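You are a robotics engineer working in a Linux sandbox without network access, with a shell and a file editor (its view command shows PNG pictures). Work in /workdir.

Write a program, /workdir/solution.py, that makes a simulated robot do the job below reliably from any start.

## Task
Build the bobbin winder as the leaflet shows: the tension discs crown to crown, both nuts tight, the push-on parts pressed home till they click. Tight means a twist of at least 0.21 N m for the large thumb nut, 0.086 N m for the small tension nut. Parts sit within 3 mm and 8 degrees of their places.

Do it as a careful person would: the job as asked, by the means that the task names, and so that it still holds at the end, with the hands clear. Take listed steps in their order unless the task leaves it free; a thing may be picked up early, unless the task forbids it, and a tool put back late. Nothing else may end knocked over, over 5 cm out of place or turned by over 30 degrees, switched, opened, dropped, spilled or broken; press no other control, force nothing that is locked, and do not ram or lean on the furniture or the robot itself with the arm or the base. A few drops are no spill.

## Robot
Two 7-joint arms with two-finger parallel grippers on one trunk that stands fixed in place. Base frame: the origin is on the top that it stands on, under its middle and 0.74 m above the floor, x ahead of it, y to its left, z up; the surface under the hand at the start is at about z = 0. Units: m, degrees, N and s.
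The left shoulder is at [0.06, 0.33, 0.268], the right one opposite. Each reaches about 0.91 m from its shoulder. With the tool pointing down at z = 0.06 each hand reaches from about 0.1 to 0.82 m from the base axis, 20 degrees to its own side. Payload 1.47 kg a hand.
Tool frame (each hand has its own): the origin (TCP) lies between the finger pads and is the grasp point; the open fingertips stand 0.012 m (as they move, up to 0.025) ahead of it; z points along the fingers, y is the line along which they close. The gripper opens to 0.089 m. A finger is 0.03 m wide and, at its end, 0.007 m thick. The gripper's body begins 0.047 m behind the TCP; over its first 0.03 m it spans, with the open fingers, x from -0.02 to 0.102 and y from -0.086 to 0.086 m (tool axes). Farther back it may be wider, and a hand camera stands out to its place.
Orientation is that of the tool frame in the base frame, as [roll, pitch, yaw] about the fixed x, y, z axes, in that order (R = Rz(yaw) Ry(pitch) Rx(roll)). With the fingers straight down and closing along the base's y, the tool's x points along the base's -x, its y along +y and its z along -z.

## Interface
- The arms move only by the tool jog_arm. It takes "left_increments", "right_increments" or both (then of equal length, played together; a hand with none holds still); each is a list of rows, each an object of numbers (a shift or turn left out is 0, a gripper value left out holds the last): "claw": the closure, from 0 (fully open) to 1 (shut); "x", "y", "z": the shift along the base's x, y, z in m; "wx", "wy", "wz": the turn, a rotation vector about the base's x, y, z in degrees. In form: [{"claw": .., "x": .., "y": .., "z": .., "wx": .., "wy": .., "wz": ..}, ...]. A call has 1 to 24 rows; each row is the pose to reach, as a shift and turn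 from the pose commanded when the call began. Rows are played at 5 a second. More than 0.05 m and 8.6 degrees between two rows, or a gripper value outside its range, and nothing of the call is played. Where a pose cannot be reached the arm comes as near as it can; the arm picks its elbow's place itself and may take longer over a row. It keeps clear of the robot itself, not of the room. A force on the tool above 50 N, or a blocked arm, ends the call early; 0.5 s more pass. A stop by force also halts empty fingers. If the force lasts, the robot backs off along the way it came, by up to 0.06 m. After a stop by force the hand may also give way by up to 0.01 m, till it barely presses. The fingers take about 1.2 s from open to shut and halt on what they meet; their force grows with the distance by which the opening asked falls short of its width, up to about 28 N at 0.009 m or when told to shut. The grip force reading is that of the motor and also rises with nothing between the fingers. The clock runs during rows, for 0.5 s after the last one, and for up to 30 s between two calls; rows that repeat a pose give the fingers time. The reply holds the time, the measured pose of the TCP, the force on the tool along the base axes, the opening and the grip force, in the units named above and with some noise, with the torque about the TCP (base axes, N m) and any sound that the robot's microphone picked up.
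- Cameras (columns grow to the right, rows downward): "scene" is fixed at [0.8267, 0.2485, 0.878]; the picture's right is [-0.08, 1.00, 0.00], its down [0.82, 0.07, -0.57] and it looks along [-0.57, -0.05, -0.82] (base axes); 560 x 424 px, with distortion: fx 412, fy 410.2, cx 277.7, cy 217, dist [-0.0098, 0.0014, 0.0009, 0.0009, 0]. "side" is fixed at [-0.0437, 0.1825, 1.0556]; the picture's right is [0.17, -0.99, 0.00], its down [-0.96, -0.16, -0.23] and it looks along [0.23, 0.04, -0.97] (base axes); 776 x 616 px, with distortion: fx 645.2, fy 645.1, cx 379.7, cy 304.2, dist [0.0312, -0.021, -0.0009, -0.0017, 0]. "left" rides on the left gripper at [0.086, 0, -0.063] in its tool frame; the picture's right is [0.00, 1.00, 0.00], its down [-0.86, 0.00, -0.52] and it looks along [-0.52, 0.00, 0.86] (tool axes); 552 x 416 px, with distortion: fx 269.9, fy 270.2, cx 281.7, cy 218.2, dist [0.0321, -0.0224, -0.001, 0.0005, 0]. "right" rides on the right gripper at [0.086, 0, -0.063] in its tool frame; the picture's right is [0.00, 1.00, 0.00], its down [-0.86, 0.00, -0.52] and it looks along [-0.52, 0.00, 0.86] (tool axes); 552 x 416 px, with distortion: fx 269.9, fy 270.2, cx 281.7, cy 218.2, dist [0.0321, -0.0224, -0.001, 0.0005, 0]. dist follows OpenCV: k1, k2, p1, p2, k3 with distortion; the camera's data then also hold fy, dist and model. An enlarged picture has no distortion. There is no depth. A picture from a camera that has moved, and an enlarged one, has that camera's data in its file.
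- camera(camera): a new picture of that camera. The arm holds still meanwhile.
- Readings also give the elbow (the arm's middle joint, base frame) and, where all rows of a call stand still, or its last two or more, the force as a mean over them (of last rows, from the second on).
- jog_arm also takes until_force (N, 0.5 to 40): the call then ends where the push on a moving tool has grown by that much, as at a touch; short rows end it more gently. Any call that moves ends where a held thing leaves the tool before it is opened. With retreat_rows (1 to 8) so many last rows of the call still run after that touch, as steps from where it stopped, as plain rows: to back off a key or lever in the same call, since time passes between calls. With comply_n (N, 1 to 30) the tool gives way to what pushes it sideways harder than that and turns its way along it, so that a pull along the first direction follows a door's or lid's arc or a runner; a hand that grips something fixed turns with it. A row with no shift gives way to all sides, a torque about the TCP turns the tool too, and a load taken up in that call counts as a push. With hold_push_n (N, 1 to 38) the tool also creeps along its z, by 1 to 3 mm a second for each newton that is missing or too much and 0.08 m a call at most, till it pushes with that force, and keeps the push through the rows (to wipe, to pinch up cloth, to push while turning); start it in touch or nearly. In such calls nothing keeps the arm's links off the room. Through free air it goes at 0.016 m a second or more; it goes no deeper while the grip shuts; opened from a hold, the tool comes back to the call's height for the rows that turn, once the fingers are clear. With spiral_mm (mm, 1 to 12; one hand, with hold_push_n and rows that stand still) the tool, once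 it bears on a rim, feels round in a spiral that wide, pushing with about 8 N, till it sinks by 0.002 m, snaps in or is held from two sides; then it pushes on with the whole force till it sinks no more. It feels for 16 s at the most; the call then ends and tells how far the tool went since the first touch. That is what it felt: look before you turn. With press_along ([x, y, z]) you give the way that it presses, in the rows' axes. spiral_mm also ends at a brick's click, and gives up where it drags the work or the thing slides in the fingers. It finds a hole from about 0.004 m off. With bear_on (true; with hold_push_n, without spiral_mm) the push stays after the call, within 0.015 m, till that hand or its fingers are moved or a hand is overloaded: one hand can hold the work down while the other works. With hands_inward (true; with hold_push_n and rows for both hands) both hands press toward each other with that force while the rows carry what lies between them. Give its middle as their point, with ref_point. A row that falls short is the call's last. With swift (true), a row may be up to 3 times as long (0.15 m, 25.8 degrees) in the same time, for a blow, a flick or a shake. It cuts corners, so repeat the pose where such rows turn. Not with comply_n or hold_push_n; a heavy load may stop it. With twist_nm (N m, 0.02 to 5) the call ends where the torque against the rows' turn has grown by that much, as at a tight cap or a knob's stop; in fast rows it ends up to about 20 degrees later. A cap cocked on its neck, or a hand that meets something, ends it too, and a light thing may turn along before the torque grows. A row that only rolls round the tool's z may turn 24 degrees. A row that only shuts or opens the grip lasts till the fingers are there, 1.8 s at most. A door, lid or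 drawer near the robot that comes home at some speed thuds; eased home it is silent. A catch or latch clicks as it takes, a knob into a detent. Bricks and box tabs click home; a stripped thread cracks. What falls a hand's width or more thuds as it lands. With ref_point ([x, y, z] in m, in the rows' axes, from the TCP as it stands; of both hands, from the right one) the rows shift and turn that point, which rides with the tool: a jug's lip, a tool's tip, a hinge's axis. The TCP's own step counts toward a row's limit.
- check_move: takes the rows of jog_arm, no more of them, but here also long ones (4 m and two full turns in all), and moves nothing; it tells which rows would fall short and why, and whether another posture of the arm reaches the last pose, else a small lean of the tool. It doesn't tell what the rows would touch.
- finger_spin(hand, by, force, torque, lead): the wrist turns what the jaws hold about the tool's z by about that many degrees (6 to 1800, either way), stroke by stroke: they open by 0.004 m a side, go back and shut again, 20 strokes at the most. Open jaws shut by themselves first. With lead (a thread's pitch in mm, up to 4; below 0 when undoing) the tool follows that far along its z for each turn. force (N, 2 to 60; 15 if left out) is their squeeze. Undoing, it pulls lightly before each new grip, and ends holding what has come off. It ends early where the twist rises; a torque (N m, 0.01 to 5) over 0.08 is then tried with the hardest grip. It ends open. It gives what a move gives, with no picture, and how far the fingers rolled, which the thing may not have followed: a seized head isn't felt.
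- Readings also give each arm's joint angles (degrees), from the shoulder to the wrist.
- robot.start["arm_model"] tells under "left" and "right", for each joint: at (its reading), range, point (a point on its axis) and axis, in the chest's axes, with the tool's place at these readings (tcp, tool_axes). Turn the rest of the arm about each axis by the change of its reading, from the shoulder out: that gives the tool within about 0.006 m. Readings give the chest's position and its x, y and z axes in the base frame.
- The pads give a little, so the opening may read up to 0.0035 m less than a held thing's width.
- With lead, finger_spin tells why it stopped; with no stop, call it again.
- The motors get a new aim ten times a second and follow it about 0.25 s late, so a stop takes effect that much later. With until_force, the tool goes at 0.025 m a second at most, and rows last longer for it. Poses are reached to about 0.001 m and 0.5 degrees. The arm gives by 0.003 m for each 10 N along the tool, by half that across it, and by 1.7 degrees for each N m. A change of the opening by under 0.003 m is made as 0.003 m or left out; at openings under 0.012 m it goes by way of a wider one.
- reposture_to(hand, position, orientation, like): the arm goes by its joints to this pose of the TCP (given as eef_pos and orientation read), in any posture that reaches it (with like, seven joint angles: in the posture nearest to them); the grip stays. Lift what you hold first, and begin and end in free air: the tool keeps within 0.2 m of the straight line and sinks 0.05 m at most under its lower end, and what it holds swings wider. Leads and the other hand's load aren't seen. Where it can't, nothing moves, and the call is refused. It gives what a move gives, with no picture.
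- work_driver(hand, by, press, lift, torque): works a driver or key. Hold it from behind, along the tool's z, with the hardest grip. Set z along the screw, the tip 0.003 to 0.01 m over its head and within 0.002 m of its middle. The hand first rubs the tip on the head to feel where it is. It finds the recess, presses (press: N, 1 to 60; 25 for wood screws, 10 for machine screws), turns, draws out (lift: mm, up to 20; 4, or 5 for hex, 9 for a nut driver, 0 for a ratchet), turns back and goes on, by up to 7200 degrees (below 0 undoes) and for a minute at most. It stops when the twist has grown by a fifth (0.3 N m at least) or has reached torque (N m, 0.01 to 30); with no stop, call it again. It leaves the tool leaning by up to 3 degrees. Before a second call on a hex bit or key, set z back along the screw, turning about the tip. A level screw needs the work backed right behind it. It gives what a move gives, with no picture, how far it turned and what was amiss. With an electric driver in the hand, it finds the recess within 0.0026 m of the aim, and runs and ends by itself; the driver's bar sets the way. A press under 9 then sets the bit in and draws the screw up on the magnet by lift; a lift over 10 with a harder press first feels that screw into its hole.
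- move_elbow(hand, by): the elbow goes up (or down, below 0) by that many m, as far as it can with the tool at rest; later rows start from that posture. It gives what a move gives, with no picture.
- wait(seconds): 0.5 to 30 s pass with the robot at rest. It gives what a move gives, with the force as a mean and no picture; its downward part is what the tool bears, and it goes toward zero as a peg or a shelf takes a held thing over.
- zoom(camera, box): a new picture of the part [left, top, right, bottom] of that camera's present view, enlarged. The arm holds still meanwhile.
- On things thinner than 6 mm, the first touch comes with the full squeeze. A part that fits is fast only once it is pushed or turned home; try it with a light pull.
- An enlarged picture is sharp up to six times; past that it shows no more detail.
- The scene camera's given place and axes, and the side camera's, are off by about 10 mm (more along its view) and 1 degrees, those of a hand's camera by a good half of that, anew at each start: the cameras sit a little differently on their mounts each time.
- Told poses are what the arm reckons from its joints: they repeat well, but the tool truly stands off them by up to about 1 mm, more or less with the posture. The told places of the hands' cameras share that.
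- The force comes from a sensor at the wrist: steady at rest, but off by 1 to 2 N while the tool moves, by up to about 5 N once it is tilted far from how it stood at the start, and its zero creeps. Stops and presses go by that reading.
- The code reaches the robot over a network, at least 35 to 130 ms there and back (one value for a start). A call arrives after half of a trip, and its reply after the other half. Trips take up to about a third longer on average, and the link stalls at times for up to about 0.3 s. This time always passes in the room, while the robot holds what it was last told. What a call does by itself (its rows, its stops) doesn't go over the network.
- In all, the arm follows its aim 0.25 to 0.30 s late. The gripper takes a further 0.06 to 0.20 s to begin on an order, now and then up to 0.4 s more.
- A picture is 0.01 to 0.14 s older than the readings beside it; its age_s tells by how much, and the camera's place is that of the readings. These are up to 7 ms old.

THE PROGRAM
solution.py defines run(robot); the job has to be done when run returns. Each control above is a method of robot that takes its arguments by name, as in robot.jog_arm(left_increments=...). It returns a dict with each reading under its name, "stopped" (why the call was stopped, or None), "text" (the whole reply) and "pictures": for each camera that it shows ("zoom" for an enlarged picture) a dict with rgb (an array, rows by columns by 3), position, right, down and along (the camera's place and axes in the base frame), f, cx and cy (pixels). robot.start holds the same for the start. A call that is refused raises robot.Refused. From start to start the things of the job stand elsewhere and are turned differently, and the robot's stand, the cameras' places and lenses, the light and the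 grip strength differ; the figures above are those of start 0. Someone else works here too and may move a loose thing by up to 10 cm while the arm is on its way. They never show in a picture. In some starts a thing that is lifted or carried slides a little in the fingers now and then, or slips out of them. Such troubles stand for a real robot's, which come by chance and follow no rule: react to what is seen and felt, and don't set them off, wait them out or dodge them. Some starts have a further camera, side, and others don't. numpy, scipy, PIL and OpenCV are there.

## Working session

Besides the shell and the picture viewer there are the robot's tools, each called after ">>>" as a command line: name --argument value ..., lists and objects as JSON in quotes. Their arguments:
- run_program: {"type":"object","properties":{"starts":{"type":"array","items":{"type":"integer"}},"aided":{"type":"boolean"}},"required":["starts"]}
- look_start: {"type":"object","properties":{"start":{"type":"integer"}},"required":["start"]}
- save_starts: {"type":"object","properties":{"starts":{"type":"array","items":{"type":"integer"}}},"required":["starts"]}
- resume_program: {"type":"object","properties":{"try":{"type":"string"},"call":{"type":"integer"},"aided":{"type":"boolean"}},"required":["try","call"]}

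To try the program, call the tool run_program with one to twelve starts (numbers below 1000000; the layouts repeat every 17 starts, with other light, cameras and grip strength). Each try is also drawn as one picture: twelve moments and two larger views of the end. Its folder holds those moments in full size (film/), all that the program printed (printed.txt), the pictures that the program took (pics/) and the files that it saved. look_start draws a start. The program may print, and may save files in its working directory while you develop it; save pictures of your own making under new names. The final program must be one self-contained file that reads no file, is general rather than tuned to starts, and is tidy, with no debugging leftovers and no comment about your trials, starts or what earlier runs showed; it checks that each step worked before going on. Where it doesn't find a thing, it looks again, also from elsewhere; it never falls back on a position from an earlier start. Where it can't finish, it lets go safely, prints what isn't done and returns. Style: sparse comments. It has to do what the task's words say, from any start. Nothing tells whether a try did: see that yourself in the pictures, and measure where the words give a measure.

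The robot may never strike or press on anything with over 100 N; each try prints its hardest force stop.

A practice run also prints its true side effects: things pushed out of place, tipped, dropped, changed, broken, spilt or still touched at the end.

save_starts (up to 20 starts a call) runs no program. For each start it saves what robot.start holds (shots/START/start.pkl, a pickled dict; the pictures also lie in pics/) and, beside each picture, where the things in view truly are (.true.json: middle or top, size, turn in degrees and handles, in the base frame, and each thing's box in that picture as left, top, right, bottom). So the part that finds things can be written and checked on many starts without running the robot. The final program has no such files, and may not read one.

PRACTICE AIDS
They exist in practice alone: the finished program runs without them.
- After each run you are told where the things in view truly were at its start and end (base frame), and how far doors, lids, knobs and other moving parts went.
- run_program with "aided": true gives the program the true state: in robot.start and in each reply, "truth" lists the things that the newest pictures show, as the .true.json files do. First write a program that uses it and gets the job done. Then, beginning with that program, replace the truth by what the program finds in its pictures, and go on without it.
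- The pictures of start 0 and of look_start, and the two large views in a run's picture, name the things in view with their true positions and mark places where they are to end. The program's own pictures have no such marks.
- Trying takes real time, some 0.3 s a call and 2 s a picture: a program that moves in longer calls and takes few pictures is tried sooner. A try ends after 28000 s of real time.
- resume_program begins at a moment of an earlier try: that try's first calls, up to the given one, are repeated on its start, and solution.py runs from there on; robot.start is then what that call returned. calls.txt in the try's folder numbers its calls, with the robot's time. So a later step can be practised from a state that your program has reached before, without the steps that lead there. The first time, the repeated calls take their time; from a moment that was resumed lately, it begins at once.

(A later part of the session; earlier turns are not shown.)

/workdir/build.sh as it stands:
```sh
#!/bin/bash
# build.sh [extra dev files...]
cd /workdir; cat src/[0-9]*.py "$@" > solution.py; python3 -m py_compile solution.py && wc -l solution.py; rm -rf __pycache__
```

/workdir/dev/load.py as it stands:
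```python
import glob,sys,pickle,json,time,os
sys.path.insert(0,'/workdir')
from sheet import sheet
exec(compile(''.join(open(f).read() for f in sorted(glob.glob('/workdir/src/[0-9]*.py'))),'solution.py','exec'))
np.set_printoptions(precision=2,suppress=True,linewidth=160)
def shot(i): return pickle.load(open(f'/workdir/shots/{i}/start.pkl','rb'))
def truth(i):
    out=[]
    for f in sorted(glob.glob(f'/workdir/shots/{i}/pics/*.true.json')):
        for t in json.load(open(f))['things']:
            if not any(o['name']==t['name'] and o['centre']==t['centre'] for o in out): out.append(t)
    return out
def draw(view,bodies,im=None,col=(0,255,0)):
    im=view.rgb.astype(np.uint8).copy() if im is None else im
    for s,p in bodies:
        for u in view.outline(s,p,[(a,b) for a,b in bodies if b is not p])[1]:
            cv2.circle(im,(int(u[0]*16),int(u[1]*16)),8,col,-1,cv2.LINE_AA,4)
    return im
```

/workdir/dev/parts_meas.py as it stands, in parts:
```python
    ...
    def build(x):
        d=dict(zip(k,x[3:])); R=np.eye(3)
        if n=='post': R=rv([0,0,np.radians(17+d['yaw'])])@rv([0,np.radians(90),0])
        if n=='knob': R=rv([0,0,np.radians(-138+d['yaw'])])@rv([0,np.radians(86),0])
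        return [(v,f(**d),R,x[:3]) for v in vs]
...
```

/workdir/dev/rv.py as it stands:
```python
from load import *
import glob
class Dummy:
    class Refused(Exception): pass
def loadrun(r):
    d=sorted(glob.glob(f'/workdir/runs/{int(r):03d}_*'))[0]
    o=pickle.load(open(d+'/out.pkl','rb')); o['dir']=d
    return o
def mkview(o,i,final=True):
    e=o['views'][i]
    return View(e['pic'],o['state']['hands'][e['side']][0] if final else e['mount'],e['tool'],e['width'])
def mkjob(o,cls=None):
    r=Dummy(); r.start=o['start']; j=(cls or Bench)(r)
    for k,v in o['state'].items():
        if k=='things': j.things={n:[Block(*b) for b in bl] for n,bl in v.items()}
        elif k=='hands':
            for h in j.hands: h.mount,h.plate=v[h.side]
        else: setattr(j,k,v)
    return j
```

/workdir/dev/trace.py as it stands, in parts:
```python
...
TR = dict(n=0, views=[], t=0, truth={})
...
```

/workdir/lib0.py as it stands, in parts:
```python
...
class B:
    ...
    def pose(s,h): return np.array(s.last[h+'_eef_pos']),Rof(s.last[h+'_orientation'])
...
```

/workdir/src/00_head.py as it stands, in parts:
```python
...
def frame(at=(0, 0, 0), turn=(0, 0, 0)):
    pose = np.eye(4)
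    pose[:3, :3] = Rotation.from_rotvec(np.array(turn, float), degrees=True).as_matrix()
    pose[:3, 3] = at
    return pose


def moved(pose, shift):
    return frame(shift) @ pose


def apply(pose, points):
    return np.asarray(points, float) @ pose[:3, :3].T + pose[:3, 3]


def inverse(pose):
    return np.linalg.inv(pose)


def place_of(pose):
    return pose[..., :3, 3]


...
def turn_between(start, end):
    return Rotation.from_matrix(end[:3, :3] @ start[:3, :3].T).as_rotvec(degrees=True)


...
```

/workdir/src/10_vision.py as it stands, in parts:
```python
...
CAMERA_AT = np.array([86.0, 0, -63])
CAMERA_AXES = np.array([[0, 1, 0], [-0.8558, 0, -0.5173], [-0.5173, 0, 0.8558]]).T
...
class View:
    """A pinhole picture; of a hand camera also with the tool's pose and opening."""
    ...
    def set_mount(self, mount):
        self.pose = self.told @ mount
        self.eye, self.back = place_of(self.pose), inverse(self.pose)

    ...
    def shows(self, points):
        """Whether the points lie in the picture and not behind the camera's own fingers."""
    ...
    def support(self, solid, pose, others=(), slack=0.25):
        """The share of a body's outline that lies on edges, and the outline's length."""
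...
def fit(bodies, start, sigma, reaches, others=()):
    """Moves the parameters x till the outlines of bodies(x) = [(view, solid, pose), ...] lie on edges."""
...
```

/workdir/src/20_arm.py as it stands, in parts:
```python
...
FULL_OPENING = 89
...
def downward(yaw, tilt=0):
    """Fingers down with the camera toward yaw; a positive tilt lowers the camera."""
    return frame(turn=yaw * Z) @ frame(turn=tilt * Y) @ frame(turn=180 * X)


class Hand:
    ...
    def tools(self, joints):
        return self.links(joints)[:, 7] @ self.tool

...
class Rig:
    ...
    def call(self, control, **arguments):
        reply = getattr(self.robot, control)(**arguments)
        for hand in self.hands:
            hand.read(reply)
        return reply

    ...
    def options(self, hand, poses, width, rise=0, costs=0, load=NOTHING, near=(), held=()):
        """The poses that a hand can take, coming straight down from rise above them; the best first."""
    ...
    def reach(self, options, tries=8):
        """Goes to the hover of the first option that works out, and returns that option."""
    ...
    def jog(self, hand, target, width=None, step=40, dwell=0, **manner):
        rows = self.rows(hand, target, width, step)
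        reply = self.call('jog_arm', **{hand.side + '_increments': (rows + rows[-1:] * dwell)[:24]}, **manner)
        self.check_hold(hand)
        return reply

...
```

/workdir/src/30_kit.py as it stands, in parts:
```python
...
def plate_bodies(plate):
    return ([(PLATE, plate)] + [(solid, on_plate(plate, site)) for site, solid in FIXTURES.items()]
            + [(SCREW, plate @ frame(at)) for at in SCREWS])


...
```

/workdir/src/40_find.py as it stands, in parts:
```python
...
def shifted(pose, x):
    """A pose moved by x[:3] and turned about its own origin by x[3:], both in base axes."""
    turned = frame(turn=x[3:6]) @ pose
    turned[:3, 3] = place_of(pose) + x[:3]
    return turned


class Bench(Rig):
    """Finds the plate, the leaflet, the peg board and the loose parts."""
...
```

View /workdir/v/a.png

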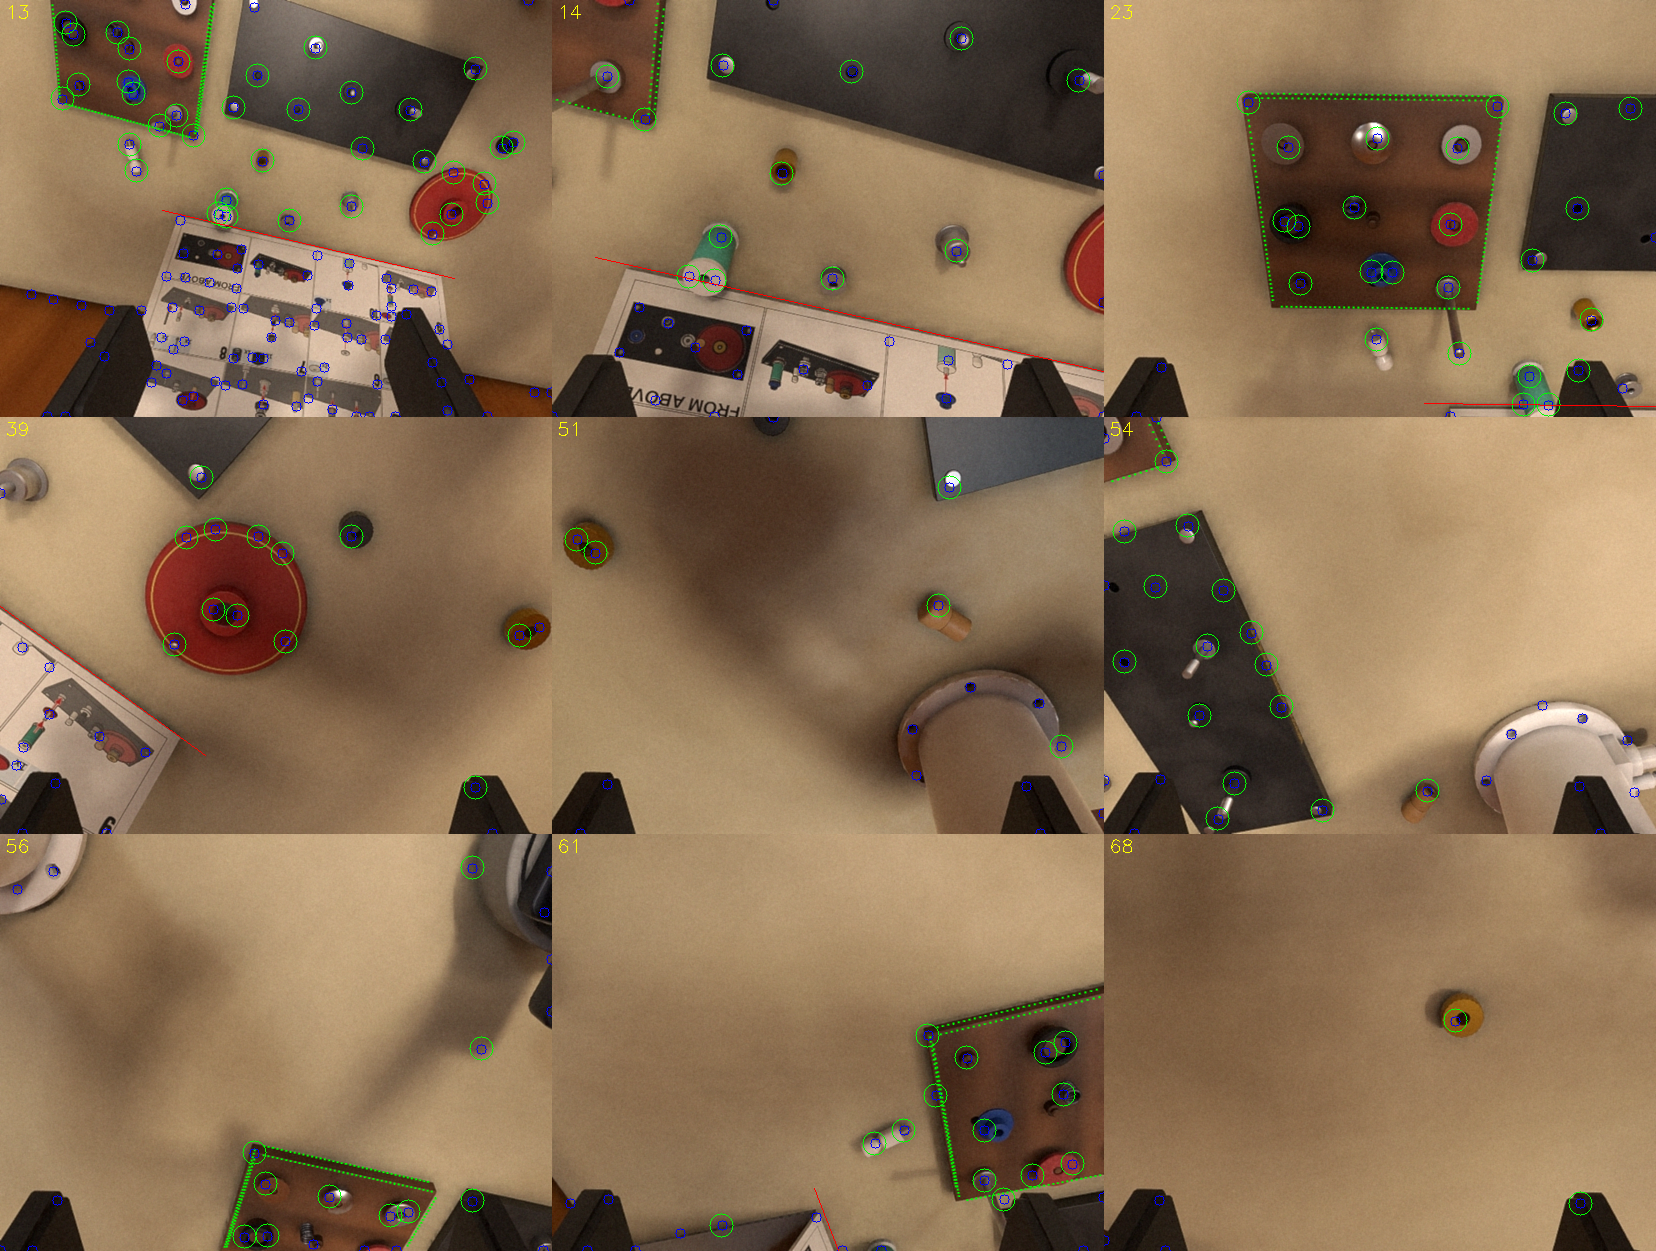

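```bash
cd /workdir/dev && cat > t_cal.py <<'E'
from rv import *
o=loadrun(sys.argv[1]); j=mkjob(o)
for h in j.hands:
    ids=[i for i,e in enumerate(o['views']) if e['tag']=='calib' and e['side']==h.side]
    vs=[mkview(o,i) for i in ids]; plate=h.plate
    def bodies(x):
        L=plate_bodies(shifted(plate,x[6:12]))[1:]
        for v in vs: v.set_mount(frame(x[:3],x[3:6]))
        return [(v,s,p) for v in vs for s,p in L]
    for tilt in (0.001,1):
        x0=np.r_[place_of(h.mount),turn_between(np.eye(4),h.mount),np.zeros(6)]
        x=fit(bodies,x0,[7,7,9,.8,.8,.8,12,12,.001,tilt,tilt,3],[1.5,1,.7,.5,.5,.4,.4,.4,.4]); bodies(x)
        print(h.side,tilt,x)
        for i,v in zip(ids,vs):
            P=shifted(plate,x[6:]); mid=apply(P,(10,0,10))
            def b1(y): return [(v,s,p) for s,p in plate_bodies(shifted(P,y))[1:]]
            y=fit(b1,np.zeros(6),[3,3,3,1,1,1],[1,.7,.5,.4,.4,.4])
            e=o['views'][i]; cam=e['tool']@np.block([[CAMERA_AXES,CAMERA_AT[:,None]],[np.zeros((1,3)),np.ones((1,1))]])
            print('  ',i,y,'told-vs-tool',place_of(v.told-cam),e['pic'].get('age_s'), round(np.median([v.support(s,p,slack=.25)[0] for _,s,p in b1(y) if v.shows(place_of(p))]),2))
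E
python3 t_cal.py 7
```

```text
left 0.001 [ 3.32  1.86 -8.3   0.14 -0.06 -0.13  0.   -0.   -0.    0.    0.    0.  ]
   1 [ 0.   -0.05  0.22  0.01  0.29  0.01] told-vs-tool [-0.36 -0.31 -0.95] 0.102 0.91
   2 [-0.14 -0.12  0.14  0.    0.2  -0.12] told-vs-tool [-0.09 -0.45 -0.45] 0.101 0.8
   3 [-0.    0.04  0.28  0.09 -0.16 -0.03] told-vs-tool [ 0.13 -0.6  -0.35] 0.099 0.8
   4 [-0.07  0.04 -0.14  0.34  0.31 -0.07] told-vs-tool [-0.45  0.11 -0.75] 0.084 0.86
   5 [-0.04  0.03  0.17 -0.16 -0.06  0.24] told-vs-tool [-0.1  -0.65 -0.7 ] 0.096 0.82
   6 [-0.14  0.07  0.33 -0.34  0.28  0.02] told-vs-tool [-0.51 -0.4  -0.45] 0.074 0.76
left 1 [ 3.33  2.01 -8.31  0.17 -0.06 -0.14 -0.07  0.   -0.    0.05  0.25  0.  ]
   1 [ 0.04 -0.06  0.26 -0.05  0.07  0.02] told-vs-tool [-0.36 -0.31 -0.95] 0.102 0.91
   2 [-0.07 -0.13  0.16 -0.04 -0.02 -0.1 ] told-vs-tool [-0.09 -0.45 -0.45] 0.101 0.81
   3 [ 0.06  0.03  0.32  0.06 -0.4  -0.02] told-vs-tool [ 0.13 -0.6  -0.35] 0.099 0.81
   4 [ 0.    0.01 -0.08  0.32  0.1  -0.06] told-vs-tool [-0.45  0.11 -0.75] 0.084 0.86
   5 [-0.04  0.03  0.14 -0.23 -0.23  0.26] told-vs-tool [-0.1  -0.65 -0.7 ] 0.096 0.82
   6 [-0.07  0.08  0.4  -0.42  0.05  0.03] told-vs-tool [-0.51 -0.4  -0.45] 0.074 0.76
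right 0.001 [ 0.17 -0.04  0.07  0.43 -0.49  0.66  0.06  0.01  0.    0.    0.   -0.25]
   7 [-0.15 -0.04 -0.26 -0.   -0.01 -0.05] told-vs-tool [-0.89 -1.37  0.25] 0.085 0.9
   8 [ 0.04 -0.29 -0.24 -0.22  0.04 -0.05] told-vs-tool [-0.46 -0.95  0.4 ] 0.083 0.9
   9 [ 0.06 -0.08  0.36  0.02  0.32  0.08] told-vs-tool [-0.43 -1.44  0.55] 0.104 0.87
   10 [ 0.03 -0.13  0.35 -0.18 -0.02 -0.01] told-vs-tool [-0.62 -1.5   0.2 ] 0.08 0.8
   11 [ 0.09  0.17  0.13 -0.09  0.08  0.08] told-vs-tool [-0.38 -1.04  0.25] 0.092 0.83
   12 [ 0.09  0.1   0.18  0.1   0.08 -0.12] told-vs-tool [-0.78 -1.09  0.1 ] 0.104 0.87
right 1 [ 0.18 -0.05  0.06  0.43 -0.49  0.66  0.05  0.01  0.    0.05  0.05 -0.25]
   7 [-0.13 -0.04 -0.25 -0.05 -0.06 -0.05] told-vs-tool [-0.89 -1.37  0.25] 0.085 0.91
   8 [ 0.06 -0.3  -0.23 -0.27 -0.   -0.06] told-vs-tool [-0.46 -0.95  0.4 ] 0.083 0.9
   9 [ 0.07 -0.08  0.36 -0.02  0.29  0.07] told-vs-tool [-0.43 -1.44  0.55] 0.104 0.87
   10 [ 0.04 -0.13  0.34 -0.22 -0.07 -0.01] told-vs-tool [-0.62 -1.5   0.2 ] 0.08 0.8
   11 [ 0.08  0.16  0.1  -0.15  0.07  0.08] told-vs-tool [-0.38 -1.04  0.25] 0.092 0.83
   12 [ 0.1   0.1   0.19  0.05  0.03 -0.12] told-vs-tool [-0.78 -1.09  0.1 ] 0.104 0.87
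```

```bash
cd /workdir && cat > dev/x_pose.py <<'E'


def run(robot):
    job = Bench(robot)
    for hand in job.hands:
        job.jog(hand, moved(hand.pose, max(0, 400 - hand.pose[2, 3]) * Z), FULL_OPENING)
    def report(h, r, tag):
        out = [tag, round(r['t'], 2) if 't' in r else None, 'eef', np.array(r.get(h.side + '_eef_pos', [0, 0, 0])) * 1000, np.array(r.get(h.side + '_orientation', 0))]
        for k, p in r.get('pictures', {}).items():
            v = View(p); cam = np.eye(4); cam[:3, :3] = CAMERA_AXES; cam[:3, 3] = CAMERA_AT
            t = v.told @ inverse(cam); out += ['cam->tcp', place_of(t), Rotation.from_matrix(t[:3, :3]).as_euler('xyz', True)]
        out += ['fk', place_of(h.tools(h.joints[None])[0])]
        print('   ', *out)
    for side, at, yaw in ((0, (316, 187, 140), 180), (0, (316, 187, 140), 90), (0, (450, 450, 140), 180), (1, (316, 187, 140), 180), (1, (280, -100, 160), 200)):
        h = job.hands[side]
        job.reach(job.options(h, [moved(downward(yaw), at)], 89)); report(h, TR['last'], 'rep')
        report(h, job.call('zoom', camera=h.side, box=[200, 150, 300, 226]), 'zoom')
        report(h, job.call('camera', camera=h.side), 'cam')
        report(h, job.call('wait', seconds=1), 'wait')
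        report(h, job.call('zoom', camera=h.side, box=[200, 150, 300, 226]), 'zoom')
        if yaw == 180 and at[0] == 316:
            target = moved(downward(yaw), at)
            for k in range(4): job.jog(h, target, dwell=1)
            for d in (0.3, 0.3, 0.3, -0.3, -0.3, -0.3, 1, -1, 0, 0):
                job.call('jog_arm', **{h.side + '_increments': [dict(x=d / 1000)] * 2})
            for d in (-30, 30, -30, 30):
                job.call('jog_arm', **{h.side + '_increments': [dict(z=d / 1000)] * 1})
                report(h, job.call('wait', seconds=0.5), 'wait')
            print(job.call('jog_arm', **{h.side + '_increments': [dict(z=0.001)]})['text'])
E
./build.sh dev/trace.py dev/x_pose.py
```

```text
1027 solution.py
```

>>> run_program --starts '[3]'

```text
start 3: the program ran to its end; ended at 69 s after 73 calls; force stops 0; side effects: none; picture: runs/008_start3/film.png
truly, at the start (base frame, m): axle bush middle [0.417, 0.122, 0.012], turned 162.0 degrees; drive wheel middle [0.417, 0.393, 0.013], turned -12.0 degrees; flat washer middle [0.28, 0.01, 0.021], turned -90.0 degrees; bobbin spindle middle [0.445, 0.254, 0.018], turned 60.0 degrees; steel bobbin middle [0.501, 0.179, 0.006], turned -55.0 degrees; tension disc middle [0.28, -0.045, 0.022], turned -90.0 degrees; tension disc middle [0.28, -0.1, 0.022], turned -90.0 degrees; tension spring middle [0.324, -0.058, 0.019], turned -79.0 degrees; felt pad middle [0.335, 0.01, 0.022], turned -90.0 degrees; mint thread spool middle [0.489, 0.089, 0.028], turned 119.0 degrees; large thumb nut middle [0.281, 0.552, 0.008], turned -81.0 degrees; crank knob middle [0.174, 0.341, 0.01], turned -138.0 degrees; rubber tyre middle [0.335, -0.1, 0.024], turned -90.0 degrees; small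 tension nut middle [0.322, 0.416, 0.006], turned -7.0 degrees; guide post middle [0.459, -0.041, 0.007], turned 17.0 degrees; spool pin middle [0.39, 0.01, 0.047], turned -90.0 degrees
truly, at the end (base frame, m): axle bush middle [0.417, 0.122, 0.012], turned 162.0 degrees; drive wheel middle [0.417, 0.393, 0.013], turned -12.0 degrees; flat washer middle [0.28, 0.01, 0.021], turned -90.0 degrees; bobbin spindle middle [0.445, 0.254, 0.018], turned 60.0 degrees; steel bobbin middle [0.501, 0.179, 0.006], turned -55.0 degrees; tension disc middle [0.28, -0.045, 0.022], turned -90.0 degrees; tension disc middle [0.28, -0.1, 0.022], turned -90.0 degrees; tension spring middle [0.324, -0.058, 0.019], turned -79.0 degrees; felt pad middle [0.335, 0.01, 0.022], turned -90.0 degrees; mint thread spool middle [0.489, 0.089, 0.028], turned 119.0 degrees; large thumb nut middle [0.281, 0.552, 0.008], turned -81.0 degrees; crank knob middle [0.174, 0.341, 0.01], turned -138.0 degrees; rubber tyre middle [0.335, -0.1, 0.024], turned -90.0 degrees; small tension nut middle [0.322, 0.416, 0.006], turned -7.0 degrees; guide post middle [0.459, -0.041, 0.007], turned 17.0 degrees; spool pin middle [0.39, 0.01, 0.047], turned -90.0 degrees
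70.0]
  [60.5] wait seconds:0.5 -> [315.7 187.  140.2] w88.9 F [ 0.   0.3 -0.1]   | 
    wait 60.5 eef [315.7 187.  140.2] [ 180.     0.1 -179.9] fk [316.18 186.65 139.93]
  [61.4] jog_arm right_increments:1r:z=-30.00 -> [314.9 186.9 110.1] w88.9 F [ 0.   0.2 -0.1]   | right joints allow a turn about the tool's z of: [320.0, -90.0]
  [62.5] wait seconds:0.5 -> [315.  187.  110.4] w88.9 F [0.  0.1 0.1]   | 
    wait 62.5 eef [315.  187.  110.4] [ 179.9    0.1 -179.9] fk [315.02 186.7  110.09]
  [63.2] jog_arm right_increments:1r:z=30.00 -> [315.3 186.6 140. ] w88.9 F [-0.1 -0.2 -0.5]   | right joints allow a turn about the tool's z of: [320.0, -70.0]
  [64.3] wait seconds:0.5 -> [315.6 186.9 140.4] w88.9 F [ 0.   0.1 -0.1]   | 
    wait 64.3 eef [315.6 186.9 140.4] [ 180.     0.1 -179.9] fk [315.25 186.72 140.43]
  [65.1] jog_arm right_increments:1r:z=1.00 -> [315.2 186.9 141.3] w88.9 F [-0.1  0.1  0. ]   | right joints allow a turn about the tool's z of: [320.0, -70.0]
t: 65.1
left_eef_pos: [0.4501, 0.449, 0.14]
left_orientation: [-180.0, 0.2, -180.0]
left_contact_force: [0.0, 0.0, -0.1]
left_ft_torque: [0.01, 0.0, 0.01]
left_width: 0.0889
left_finger_force: 0.1
left_joint angles: [-15.1, -4.7, -1.9, 137.9, -0.2, 46.7, 163.1]
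left_elbow: [0.0871, 0.3392, 0.5639]
right_eef_pos: [0.3152, 0.1869, 0.1413]
right_orientation: [179.9, 0.1, -179.9]
right_contact_force: [-0.1, 0.1, 0.0]
right_ft_torque: [-0.03, -0.01, -0.01]
right_width: 0.0889
right_finger_force: 0.0
right_joint angles: [59.9, 25.0, 4.5, 98.3, -2.4, 56.6, -114.8]
right_elbow: [0.1421, -0.1799, 0.5111]
right joints allow a turn about the tool's z of: [320.0, -70.0]
chest position: [0.0, -0.0002, 0.2679]
chest axes: [[1.0, 0.0, 0.0], [0.0, 1.0, 0.0], [0.0, 0.0, 1.0]]
  [67.0] reposture_to hand:right like:[46, -25, 0, 153, 0, 52, -154] -> [ 280.4 -100.3  159.5] w88.9 F [0.  0.2 0.2] dq 1.0  | 
    rep 67.0 eef [ 280.4 -100.3  159.5] [ 179.9    0.2 -159.9] fk [ 279.84 -100.16  159.31]
    zoom None eef [0 0 0] 0 cam->tcp [ 279.17 -101.64  160.19] [ 179.95    0.13 -159.89] fk [ 279.84 -100.16  159.31]
    cam None eef [0 0 0] 0 cam->tcp [ 279.06 -101.59  160.15] [ 179.98    0.1  -159.9 ] fk [ 279.84 -100.16  159.31]
  [68.8] wait seconds:1 -> [ 280.2 -100.   159.7] w88.9 F [ 0.2  0.2 -0.1]   | 
    wait 68.8 eef [ 280.2 -100.   159.7] [ 180.     0.1 -159.9] fk [ 279.79 -100.61  159.18]
    zoom None eef [0 0 0] 0 cam->tcp [ 279.03 -101.07  160.37] [-179.95    0.05 -159.89] fk [ 279.79 -100.61  159.18]
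```

```bash
cd /workdir && sed 's/| .*joints allow.*//' runs/008_start3/printed.txt | cut -c1-200 | grep -v '\] wait'
```

```text
  [1.0] jog_arm left_increments:2r:z=60.90 claw=0.00 -> [383.7 258.4 399.7] w88.9 F [ 0.1 -0.3  0. ]   
  [2.2] jog_arm right_increments:3r:z=103.30 claw=0.00 -> [382.2 -82.7 399.6] w88.9 F [0.1 0.  0. ]   
  [4.2] reposture_to hand:left like:[29, -28, 0, 159, 0, 49, -151] -> [316.1 187.2 139.9] w88.9 F [ 0.1  0.  -0.4] dq 1.0  | 
    rep 4.2 eef [316.1 187.2 139.9] [-179.9    0.  -180. ] fk [315.72 187.18 139.65]
    zoom None eef [0 0 0] 0 cam->tcp [315.68 186.72 139.48] [-179.89   -0.02 -179.97] fk [315.72 187.18 139.65]
    cam None eef [0 0 0] 0 cam->tcp [315.58 186.61 139.47] [-179.89   -0.02 -179.98] fk [315.72 187.18 139.65]
    wait 5.8 eef [316.2 187.  140. ] [-179.9    0.1  180. ] fk [316.1  186.39 140.32]
    zoom None eef [0 0 0] 0 cam->tcp [315.68 186.58 139.58] [-179.89   -0.02  180.  ] fk [316.1  186.39 140.32]
  [6.9] jog_arm left_increments:2r:x=-0.20 wx=0.10 wy=0.10 wz=0.00 -> [316.2 187.  140. ] w88.9 F [-0.1  0.1  0. ]   
  [7.8] jog_arm left_increments:2r:x=-0.20 wx=0.10 wy=0.10 wz=0.00 -> [316.3 186.9 140. ] w88.9 F [-0.2 -0.2  0. ]   
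  [8.8] jog_arm left_increments:2r:x=-0.30 y=0.10 wx=-0.30 wy=-0.30 wz=0.00 -> [315.5 187.7 140. ] w88.9 F [-0.2 -0.1 -0.3]   
  [9.8] jog_arm left_increments:2r:x=0.50 y=-0.70 wx=0.10 -> [315.6 186.1 140. ] w88.9 F [-0.2 -0.1 -0.1]   
  [10.8] jog_arm left_increments:2r:x=0.30 -> [315.6 186.2 140. ] w88.9 F [-0.2  0.  -0.1]   
  [11.8] jog_arm left_increments:2r:x=0.30 -> [317.  186.4 140.2] w88.9 F [-0.1 -0.1  0. ]   
  [12.7] jog_arm left_increments:2r:x=0.30 -> [316.9 186.3 140.2] w88.9 F [-0.1 -0.2 -0.1]   
  [13.7] jog_arm left_increments:2r:x=-0.30 -> [316.9 186.3 140.2] w88.9 F [-0.1 -0.1  0.1]   
  [14.7] jog_arm left_increments:2r:x=-0.30 -> [316.9 186.3 140.2] w88.9 F [-0.1 -0.2  0.1]   
  [15.7] jog_arm left_increments:2r:x=-0.30 -> [315.3 186.2 139.9] w88.9 F [-0.2 -0.1 -0.3]   
  [16.6] jog_arm left_increments:2r:x=1.00 -> [317.  186.3 140. ] w88.9 F [-0.1 -0.2  0. ]   
  [17.6] jog_arm left_increments:2r:x=-1.00 -> [315.4 186.4 139.8] w88.9 F [-0.2  0.   0. ]   
  [18.6] jog_arm left_increments:2r: -> [315.5 186.4 139.9] w88.9 F [-0.1 -0.1  0. ]   
  [19.6] jog_arm left_increments:2r: -> [315.5 186.4 139.9] w88.9 F [-0.1  0.   0. ]   
  [20.3] jog_arm left_increments:1r:z=-30.00 -> [315.7 186.2 110. ] w88.9 F [-0.8  0.4  0. ]   
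    wait 21.4 eef [315.5 186.2 109.9] [-179.9    0.1 -180. ] fk [315.7  186.26 110.02]
  [22.1] jog_arm left_increments:1r:z=30.00 -> [315.4 186.2 140.4] w88.9 F [ 0.1  0.1 -0.2]   
    wait 23.2 eef [315.5 186.3 140. ] [-179.9    0.  -180. ] fk [315.34 186.5  139.63]
  [24.0] jog_arm left_increments:1r:z=-30.00 -> [315.8 186.3 110.7] w88.9 F [ 0.  -0.1  0.3]   
    wait 25.0 eef [316.  186.  110.2] [-179.9    0.1 -180. ] fk [316.01 185.79 110.14]
  [25.8] jog_arm left_increments:1r:z=30.00 -> [315.5 186.4 140.3] w88.9 F [-0.3 -0.2 -0.2]   
    wait 26.8 eef [315.7 186.5 140.1] [-179.9    0.  -180. ] fk [315.33 186.48 139.61]
  [27.6] jog_arm left_increments:1r:z=1.00 -> [315.9 186.4 141. ] w88.9 F [-0.4 -0.1 -0.2]   
t: 27.6
left_eef_pos: [0.3159, 0.1864, 0.141]
left_orientation: [-179.9, 0.1, -180.0]
left_contact_force: [-0.4, -0.1, -0.2]
left_ft_torque: [0.03, -0.06, 0.0]
left_width: 0.0889
left_finger_force: 0.1
left_joint angles: [30.8, -28.7, -1.6, 159.0, -0.9, 49.6, -150.0]
left_elbow: [-0.02, 0.38, 0.55]
right_eef_pos: [0.3824, -0.0827, 0.3996]
right_orientation: [180.0, 0.0, 180.0]
right_contact_force: [0.0, -0.1, 0.1]
right_ft_torque: [0.02, 0.0, 0.0]
right_width: 0.0889
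right_finger_force: 0.2
right_joint angles: [43.7, -12.3, -5.2, 101.7, -1.1, 90.6, -141.5]
right_elbow: [0.055, -0.3409, 0.565]
left joints allow a turn about the tool's z of: [70.0, -360.0]
chest position: [0.0, -0.0002, 0.2679]
chest axes: [[1.0, 0.0, 0.0], [0.0, 1.0, 0.0], [0.0, 0.0, 1.0]]
  [33.7] reposture_to hand:left like:[29, -28, 0, 159, 0, 49, 119] -> [315.7 187.1 139.9] w88.9 F [-0.4 -0.1  0. ] dq 0.0  | 
    rep 33.7 eef [315.7 187.1 139.9] [-179.9    0.    90.1] fk [315.58 186.89 139.69]
    zoom None eef [0 0 0] 0 cam->tcp [315.42 186.89 139.41] [-179.89    0.01   90.09] fk [315.58 186.89 139.69]
    cam None eef [0 0 0] 0 cam->tcp [315.4  186.89 139.41] [-179.89    0.01   90.08] fk [315.58 186.89 139.69]
    wait 35.3 eef [315.7 187.  139.9] [-179.9    0.    90. ] fk [315.58 186.89 139.69]
    zoom None eef [0 0 0] 0 cam->tcp [315.43 186.79 139.42] [-179.89    0.01   90.03] fk [315.58 186.89 139.69]
  [37.9] reposture_to hand:left like:[-17, -5, 0, 138, 0, 47, 163] -> [449.8 449.7 139.9] w88.9 F [-0.5 -0.2  0.4] dq 2.0  | 
    rep 37.9 eef [449.8 449.7 139.9] [-180.     0.2 -180. ] fk [449.44 449.63 139.63]
    zoom None eef [0 0 0] 0 cam->tcp [449.25 449.36 139.3 ] [-179.99    0.13 -179.95] fk [449.44 449.63 139.63]
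    cam None eef [0 0 0] 0 cam->tcp [449.25 449.36 139.3 ] [-179.99    0.13 -179.95] fk [449.44 449.63 139.63]
    wait 39.6 eef [449.8 449.7 139.9] [-180.     0.2 -180. ] fk [449.44 449.63 139.63]
    zoom None eef [0 0 0] 0 cam->tcp [449.25 449.35 139.3 ] [-179.98    0.13 -179.95] fk [449.44 449.63 139.63]
  [41.2] reposture_to hand:right like:[64, 25, 0, 98, 0, 57, -116] -> [315.4 187.2 139. ] w88.9 F [-0.1 -0.1 -0.3] dq 3.0  | 
    rep 41.2 eef [315.4 187.2 139. ] [-179.6    0.2 -179.9] fk [315.14 187.33 139.02]
    zoom None eef [0 0 0] 0 cam->tcp [314.5  186.34 139.48] [-179.61    0.18 -179.82] fk [315.14 187.33 139.02]
    cam None eef [0 0 0] 0 cam->tcp [314.53 186.37 139.78] [-179.7     0.12 -179.8 ] fk [315.14 187.33 139.02]
    wait 42.8 eef [316.6 186.9 139.5] [-179.9   -0.1 -179.9] fk [316.72 187.01 139.6 ]
    zoom None eef [0 0 0] 0 cam->tcp [315.63 185.96 139.86] [-179.89   -0.16 -179.88] fk [316.72 187.01 139.6 ]
  [43.9] jog_arm right_increments:2r:x=-0.60 y=0.10 z=0.50 wx=0.10 wy=-0.10 wz=-0.10 -> [315.  187.1 140.6] w88.9 F [ 0.   0.2 -0.2]   
  [44.8] jog_arm right_increments:2r:x=1.00 y=-0.10 z=-0.60 wx=0.10 wy=-0.10 wz=-0.10 -> [316.3 186.8 140.3] w88.9 F [ 0.   0.2 -0.2]   
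  [45.8] jog_arm right_increments:2r:x=-0.30 y=0.20 z=-0.30 wx=-0.30 wy=0.20 wz=0.40 -> [316.5 187.1 139.2] w88.9 F [0.1 0.  0. ]   
  [46.8] jog_arm right_increments:2r:x=-0.50 y=-0.10 z=0.80 wx=0.10 wy=-0.10 wz=-0.10 -> [315.6 187.8 140.4] w88.9 F [ 0.2  0.  -0.1]   
  [47.8] jog_arm right_increments:2r:x=0.30 -> [315.7 187.7 140.3] w88.9 F [0.2 0.1 0.1]   
  [48.7] jog_arm right_increments:2r:x=0.30 -> [316.4 187.  140.4] w88.9 F [0.1 0.  0. ]   
  [49.7] jog_arm right_increments:2r:x=0.30 -> [316.4 187.  140.4] w88.9 F [0.1 0.1 0. ]   
  [50.7] jog_arm right_increments:2r:x=-0.30 -> [316.4 187.  140.4] w88.9 F [ 0.1 -0.1  0.1]   
  [51.7] jog_arm right_increments:2r:x=-0.30 -> [316.4 187.  140.4] w88.9 F [ 0.2  0.  -0.1]   
  [52.6] jog_arm right_increments:2r:x=-0.30 -> [316.4 187.  140.4] w88.9 F [ 0.2  0.1 -0.1]   
  [53.6] jog_arm right_increments:2r:x=1.00 -> [316.4 187.  140.4] w88.9 F [0.2 0.2 0. ]   
  [54.6] jog_arm right_increments:2r:x=-1.00 -> [316.4 187.  140.4] w88.9 F [0.1 0.2 0. ]   
  [55.6] jog_arm right_increments:2r: -> [316.4 187.  140.4] w88.9 F [0.2 0.1 0. ]   
  [56.6] jog_arm right_increments:2r: -> [316.4 187.  140.4] w88.9 F [0.2 0.1 0.1]   
  [57.5] jog_arm right_increments:1r:z=-30.00 -> [315.7 186.7 110.3] w88.9 F [0.  0.2 0. ]   
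    wait 58.5 eef [315.7 186.9 110.6] [-179.9   -0.1 -179.9] fk [316.12 186.9  111.14]
  [59.5] jog_arm right_increments:1r:z=30.00 -> [315.8 187.1 140.6] w88.9 F [-0.1  0.   0. ]   
    wait 60.5 eef [315.7 187.  140.2] [ 180.     0.1 -179.9] fk [316.18 186.65 139.93]
  [61.4] jog_arm right_increments:1r:z=-30.00 -> [314.9 186.9 110.1] w88.9 F [ 0.   0.2 -0.1]   
    wait 62.5 eef [315.  187.  110.4] [ 179.9    0.1 -179.9] fk [315.02 186.7  110.09]
  [63.2] jog_arm right_increments:1r:z=30.00 -> [315.3 186.6 140. ] w88.9 F [-0.1 -0.2 -0.5]   
    wait 64.3 eef [315.6 186.9 140.4] [ 180.     0.1 -179.9] fk [315.25 186.72 140.43]
  [65.1] jog_arm right_increments:1r:z=1.00 -> [315.2 186.9 141.3] w88.9 F [-0.1  0.1  0. ]   
t: 65.1
left_eef_pos: [0.4501, 0.449, 0.14]
left_orientation: [-180.0, 0.2, -180.0]
left_contact_force: [0.0, 0.0, -0.1]
left_ft_torque: [0.01, 0.0, 0.01]
left_width: 0.0889
left_finger_force: 0.1
left_joint angles: [-15.1, -4.7, -1.9, 137.9, -0.2, 46.7, 163.1]
left_elbow: [0.0871, 0.3392, 0.5639]
right_eef_pos: [0.3152, 0.1869, 0.1413]
right_orientation: [179.9, 0.1, -179.9]
right_contact_force: [-0.1, 0.1, 0.0]
right_ft_torque: [-0.03, -0.01, -0.01]
right_width: 0.0889
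right_finger_force: 0.0
right_joint angles: [59.9, 25.0, 4.5, 98.3, -2.4, 56.6, -114.8]
right_elbow: [0.1421, -0.1799, 0.5111]
right joints allow a turn about the tool's z of: [320.0, -70.0]
chest position: [0.0, -0.0002, 0.2679]
chest axes: [[1.0, 0.0, 0.0], [0.0, 1.0, 0.0], [0.0, 0.0, 1.0]]
  [67.0] reposture_to hand:right like:[46, -25, 0, 153, 0, 52, -154] -> [ 280.4 -100.3  159.5] w88.9 F [0.  0.2 0.2] dq 1.0  | 
    rep 67.0 eef [ 280.4 -100.3  159.5] [ 179.9    0.2 -159.9] fk [ 279.84 -100.16  159.31]
    zoom None eef [0 0 0] 0 cam->tcp [ 279.17 -101.64  160.19] [ 179.95    0.13 -159.89] fk [ 279.84 -100.16  159.31]
    cam None eef [0 0 0] 0 cam->tcp [ 279.06 -101.59  160.15] [ 179.98    0.1  -159.9 ] fk [ 279.84 -100.16  159.31]
    wait 68.8 eef [ 280.2 -100.   159.7] [ 180.     0.1 -159.9] fk [ 279.79 -100.61  159.18]
    zoom None eef [0 0 0] 0 cam->tcp [ 279.03 -101.07  160.37] [-179.95    0.05 -159.89] fk [ 279.79 -100.61  159.18]
```

```bash
cd /workdir && grep -m2 'stopped in row' runs/007_start3/printed.txt | cut -c100-
```

```text
> [352.5 194.5  37.1] w9.5 F [ 0.  -0.1  0.7]  stopped in row 7 (left hand): the force on the tool changed by as much as was asked; the commanded pose now lies on the row's line, as far along as the tool got | left joints allow a turn about the tool's z of: [90.0, -250.0] / stopped in row 7 (left hand): the force on the tool changed by as much as was asked; the commanded pose now lies on the row's line, as far along as the tool got
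:3 -> [275.8 222.5  37. ] w10.5 F [ 0.  -0.2  0.6]  stopped in row 9 (right hand): the force on the tool changed by as much as was asked; the commanded pose now lies on the row's line, as far along as the tool got | right joints allow a turn about the tool's z of: [250.0, -150.0] / stopped in row 9 (right hand): the force on the tool changed by as much as was asked; the commanded pose now lies on the row's line, as far along as the tool got
```

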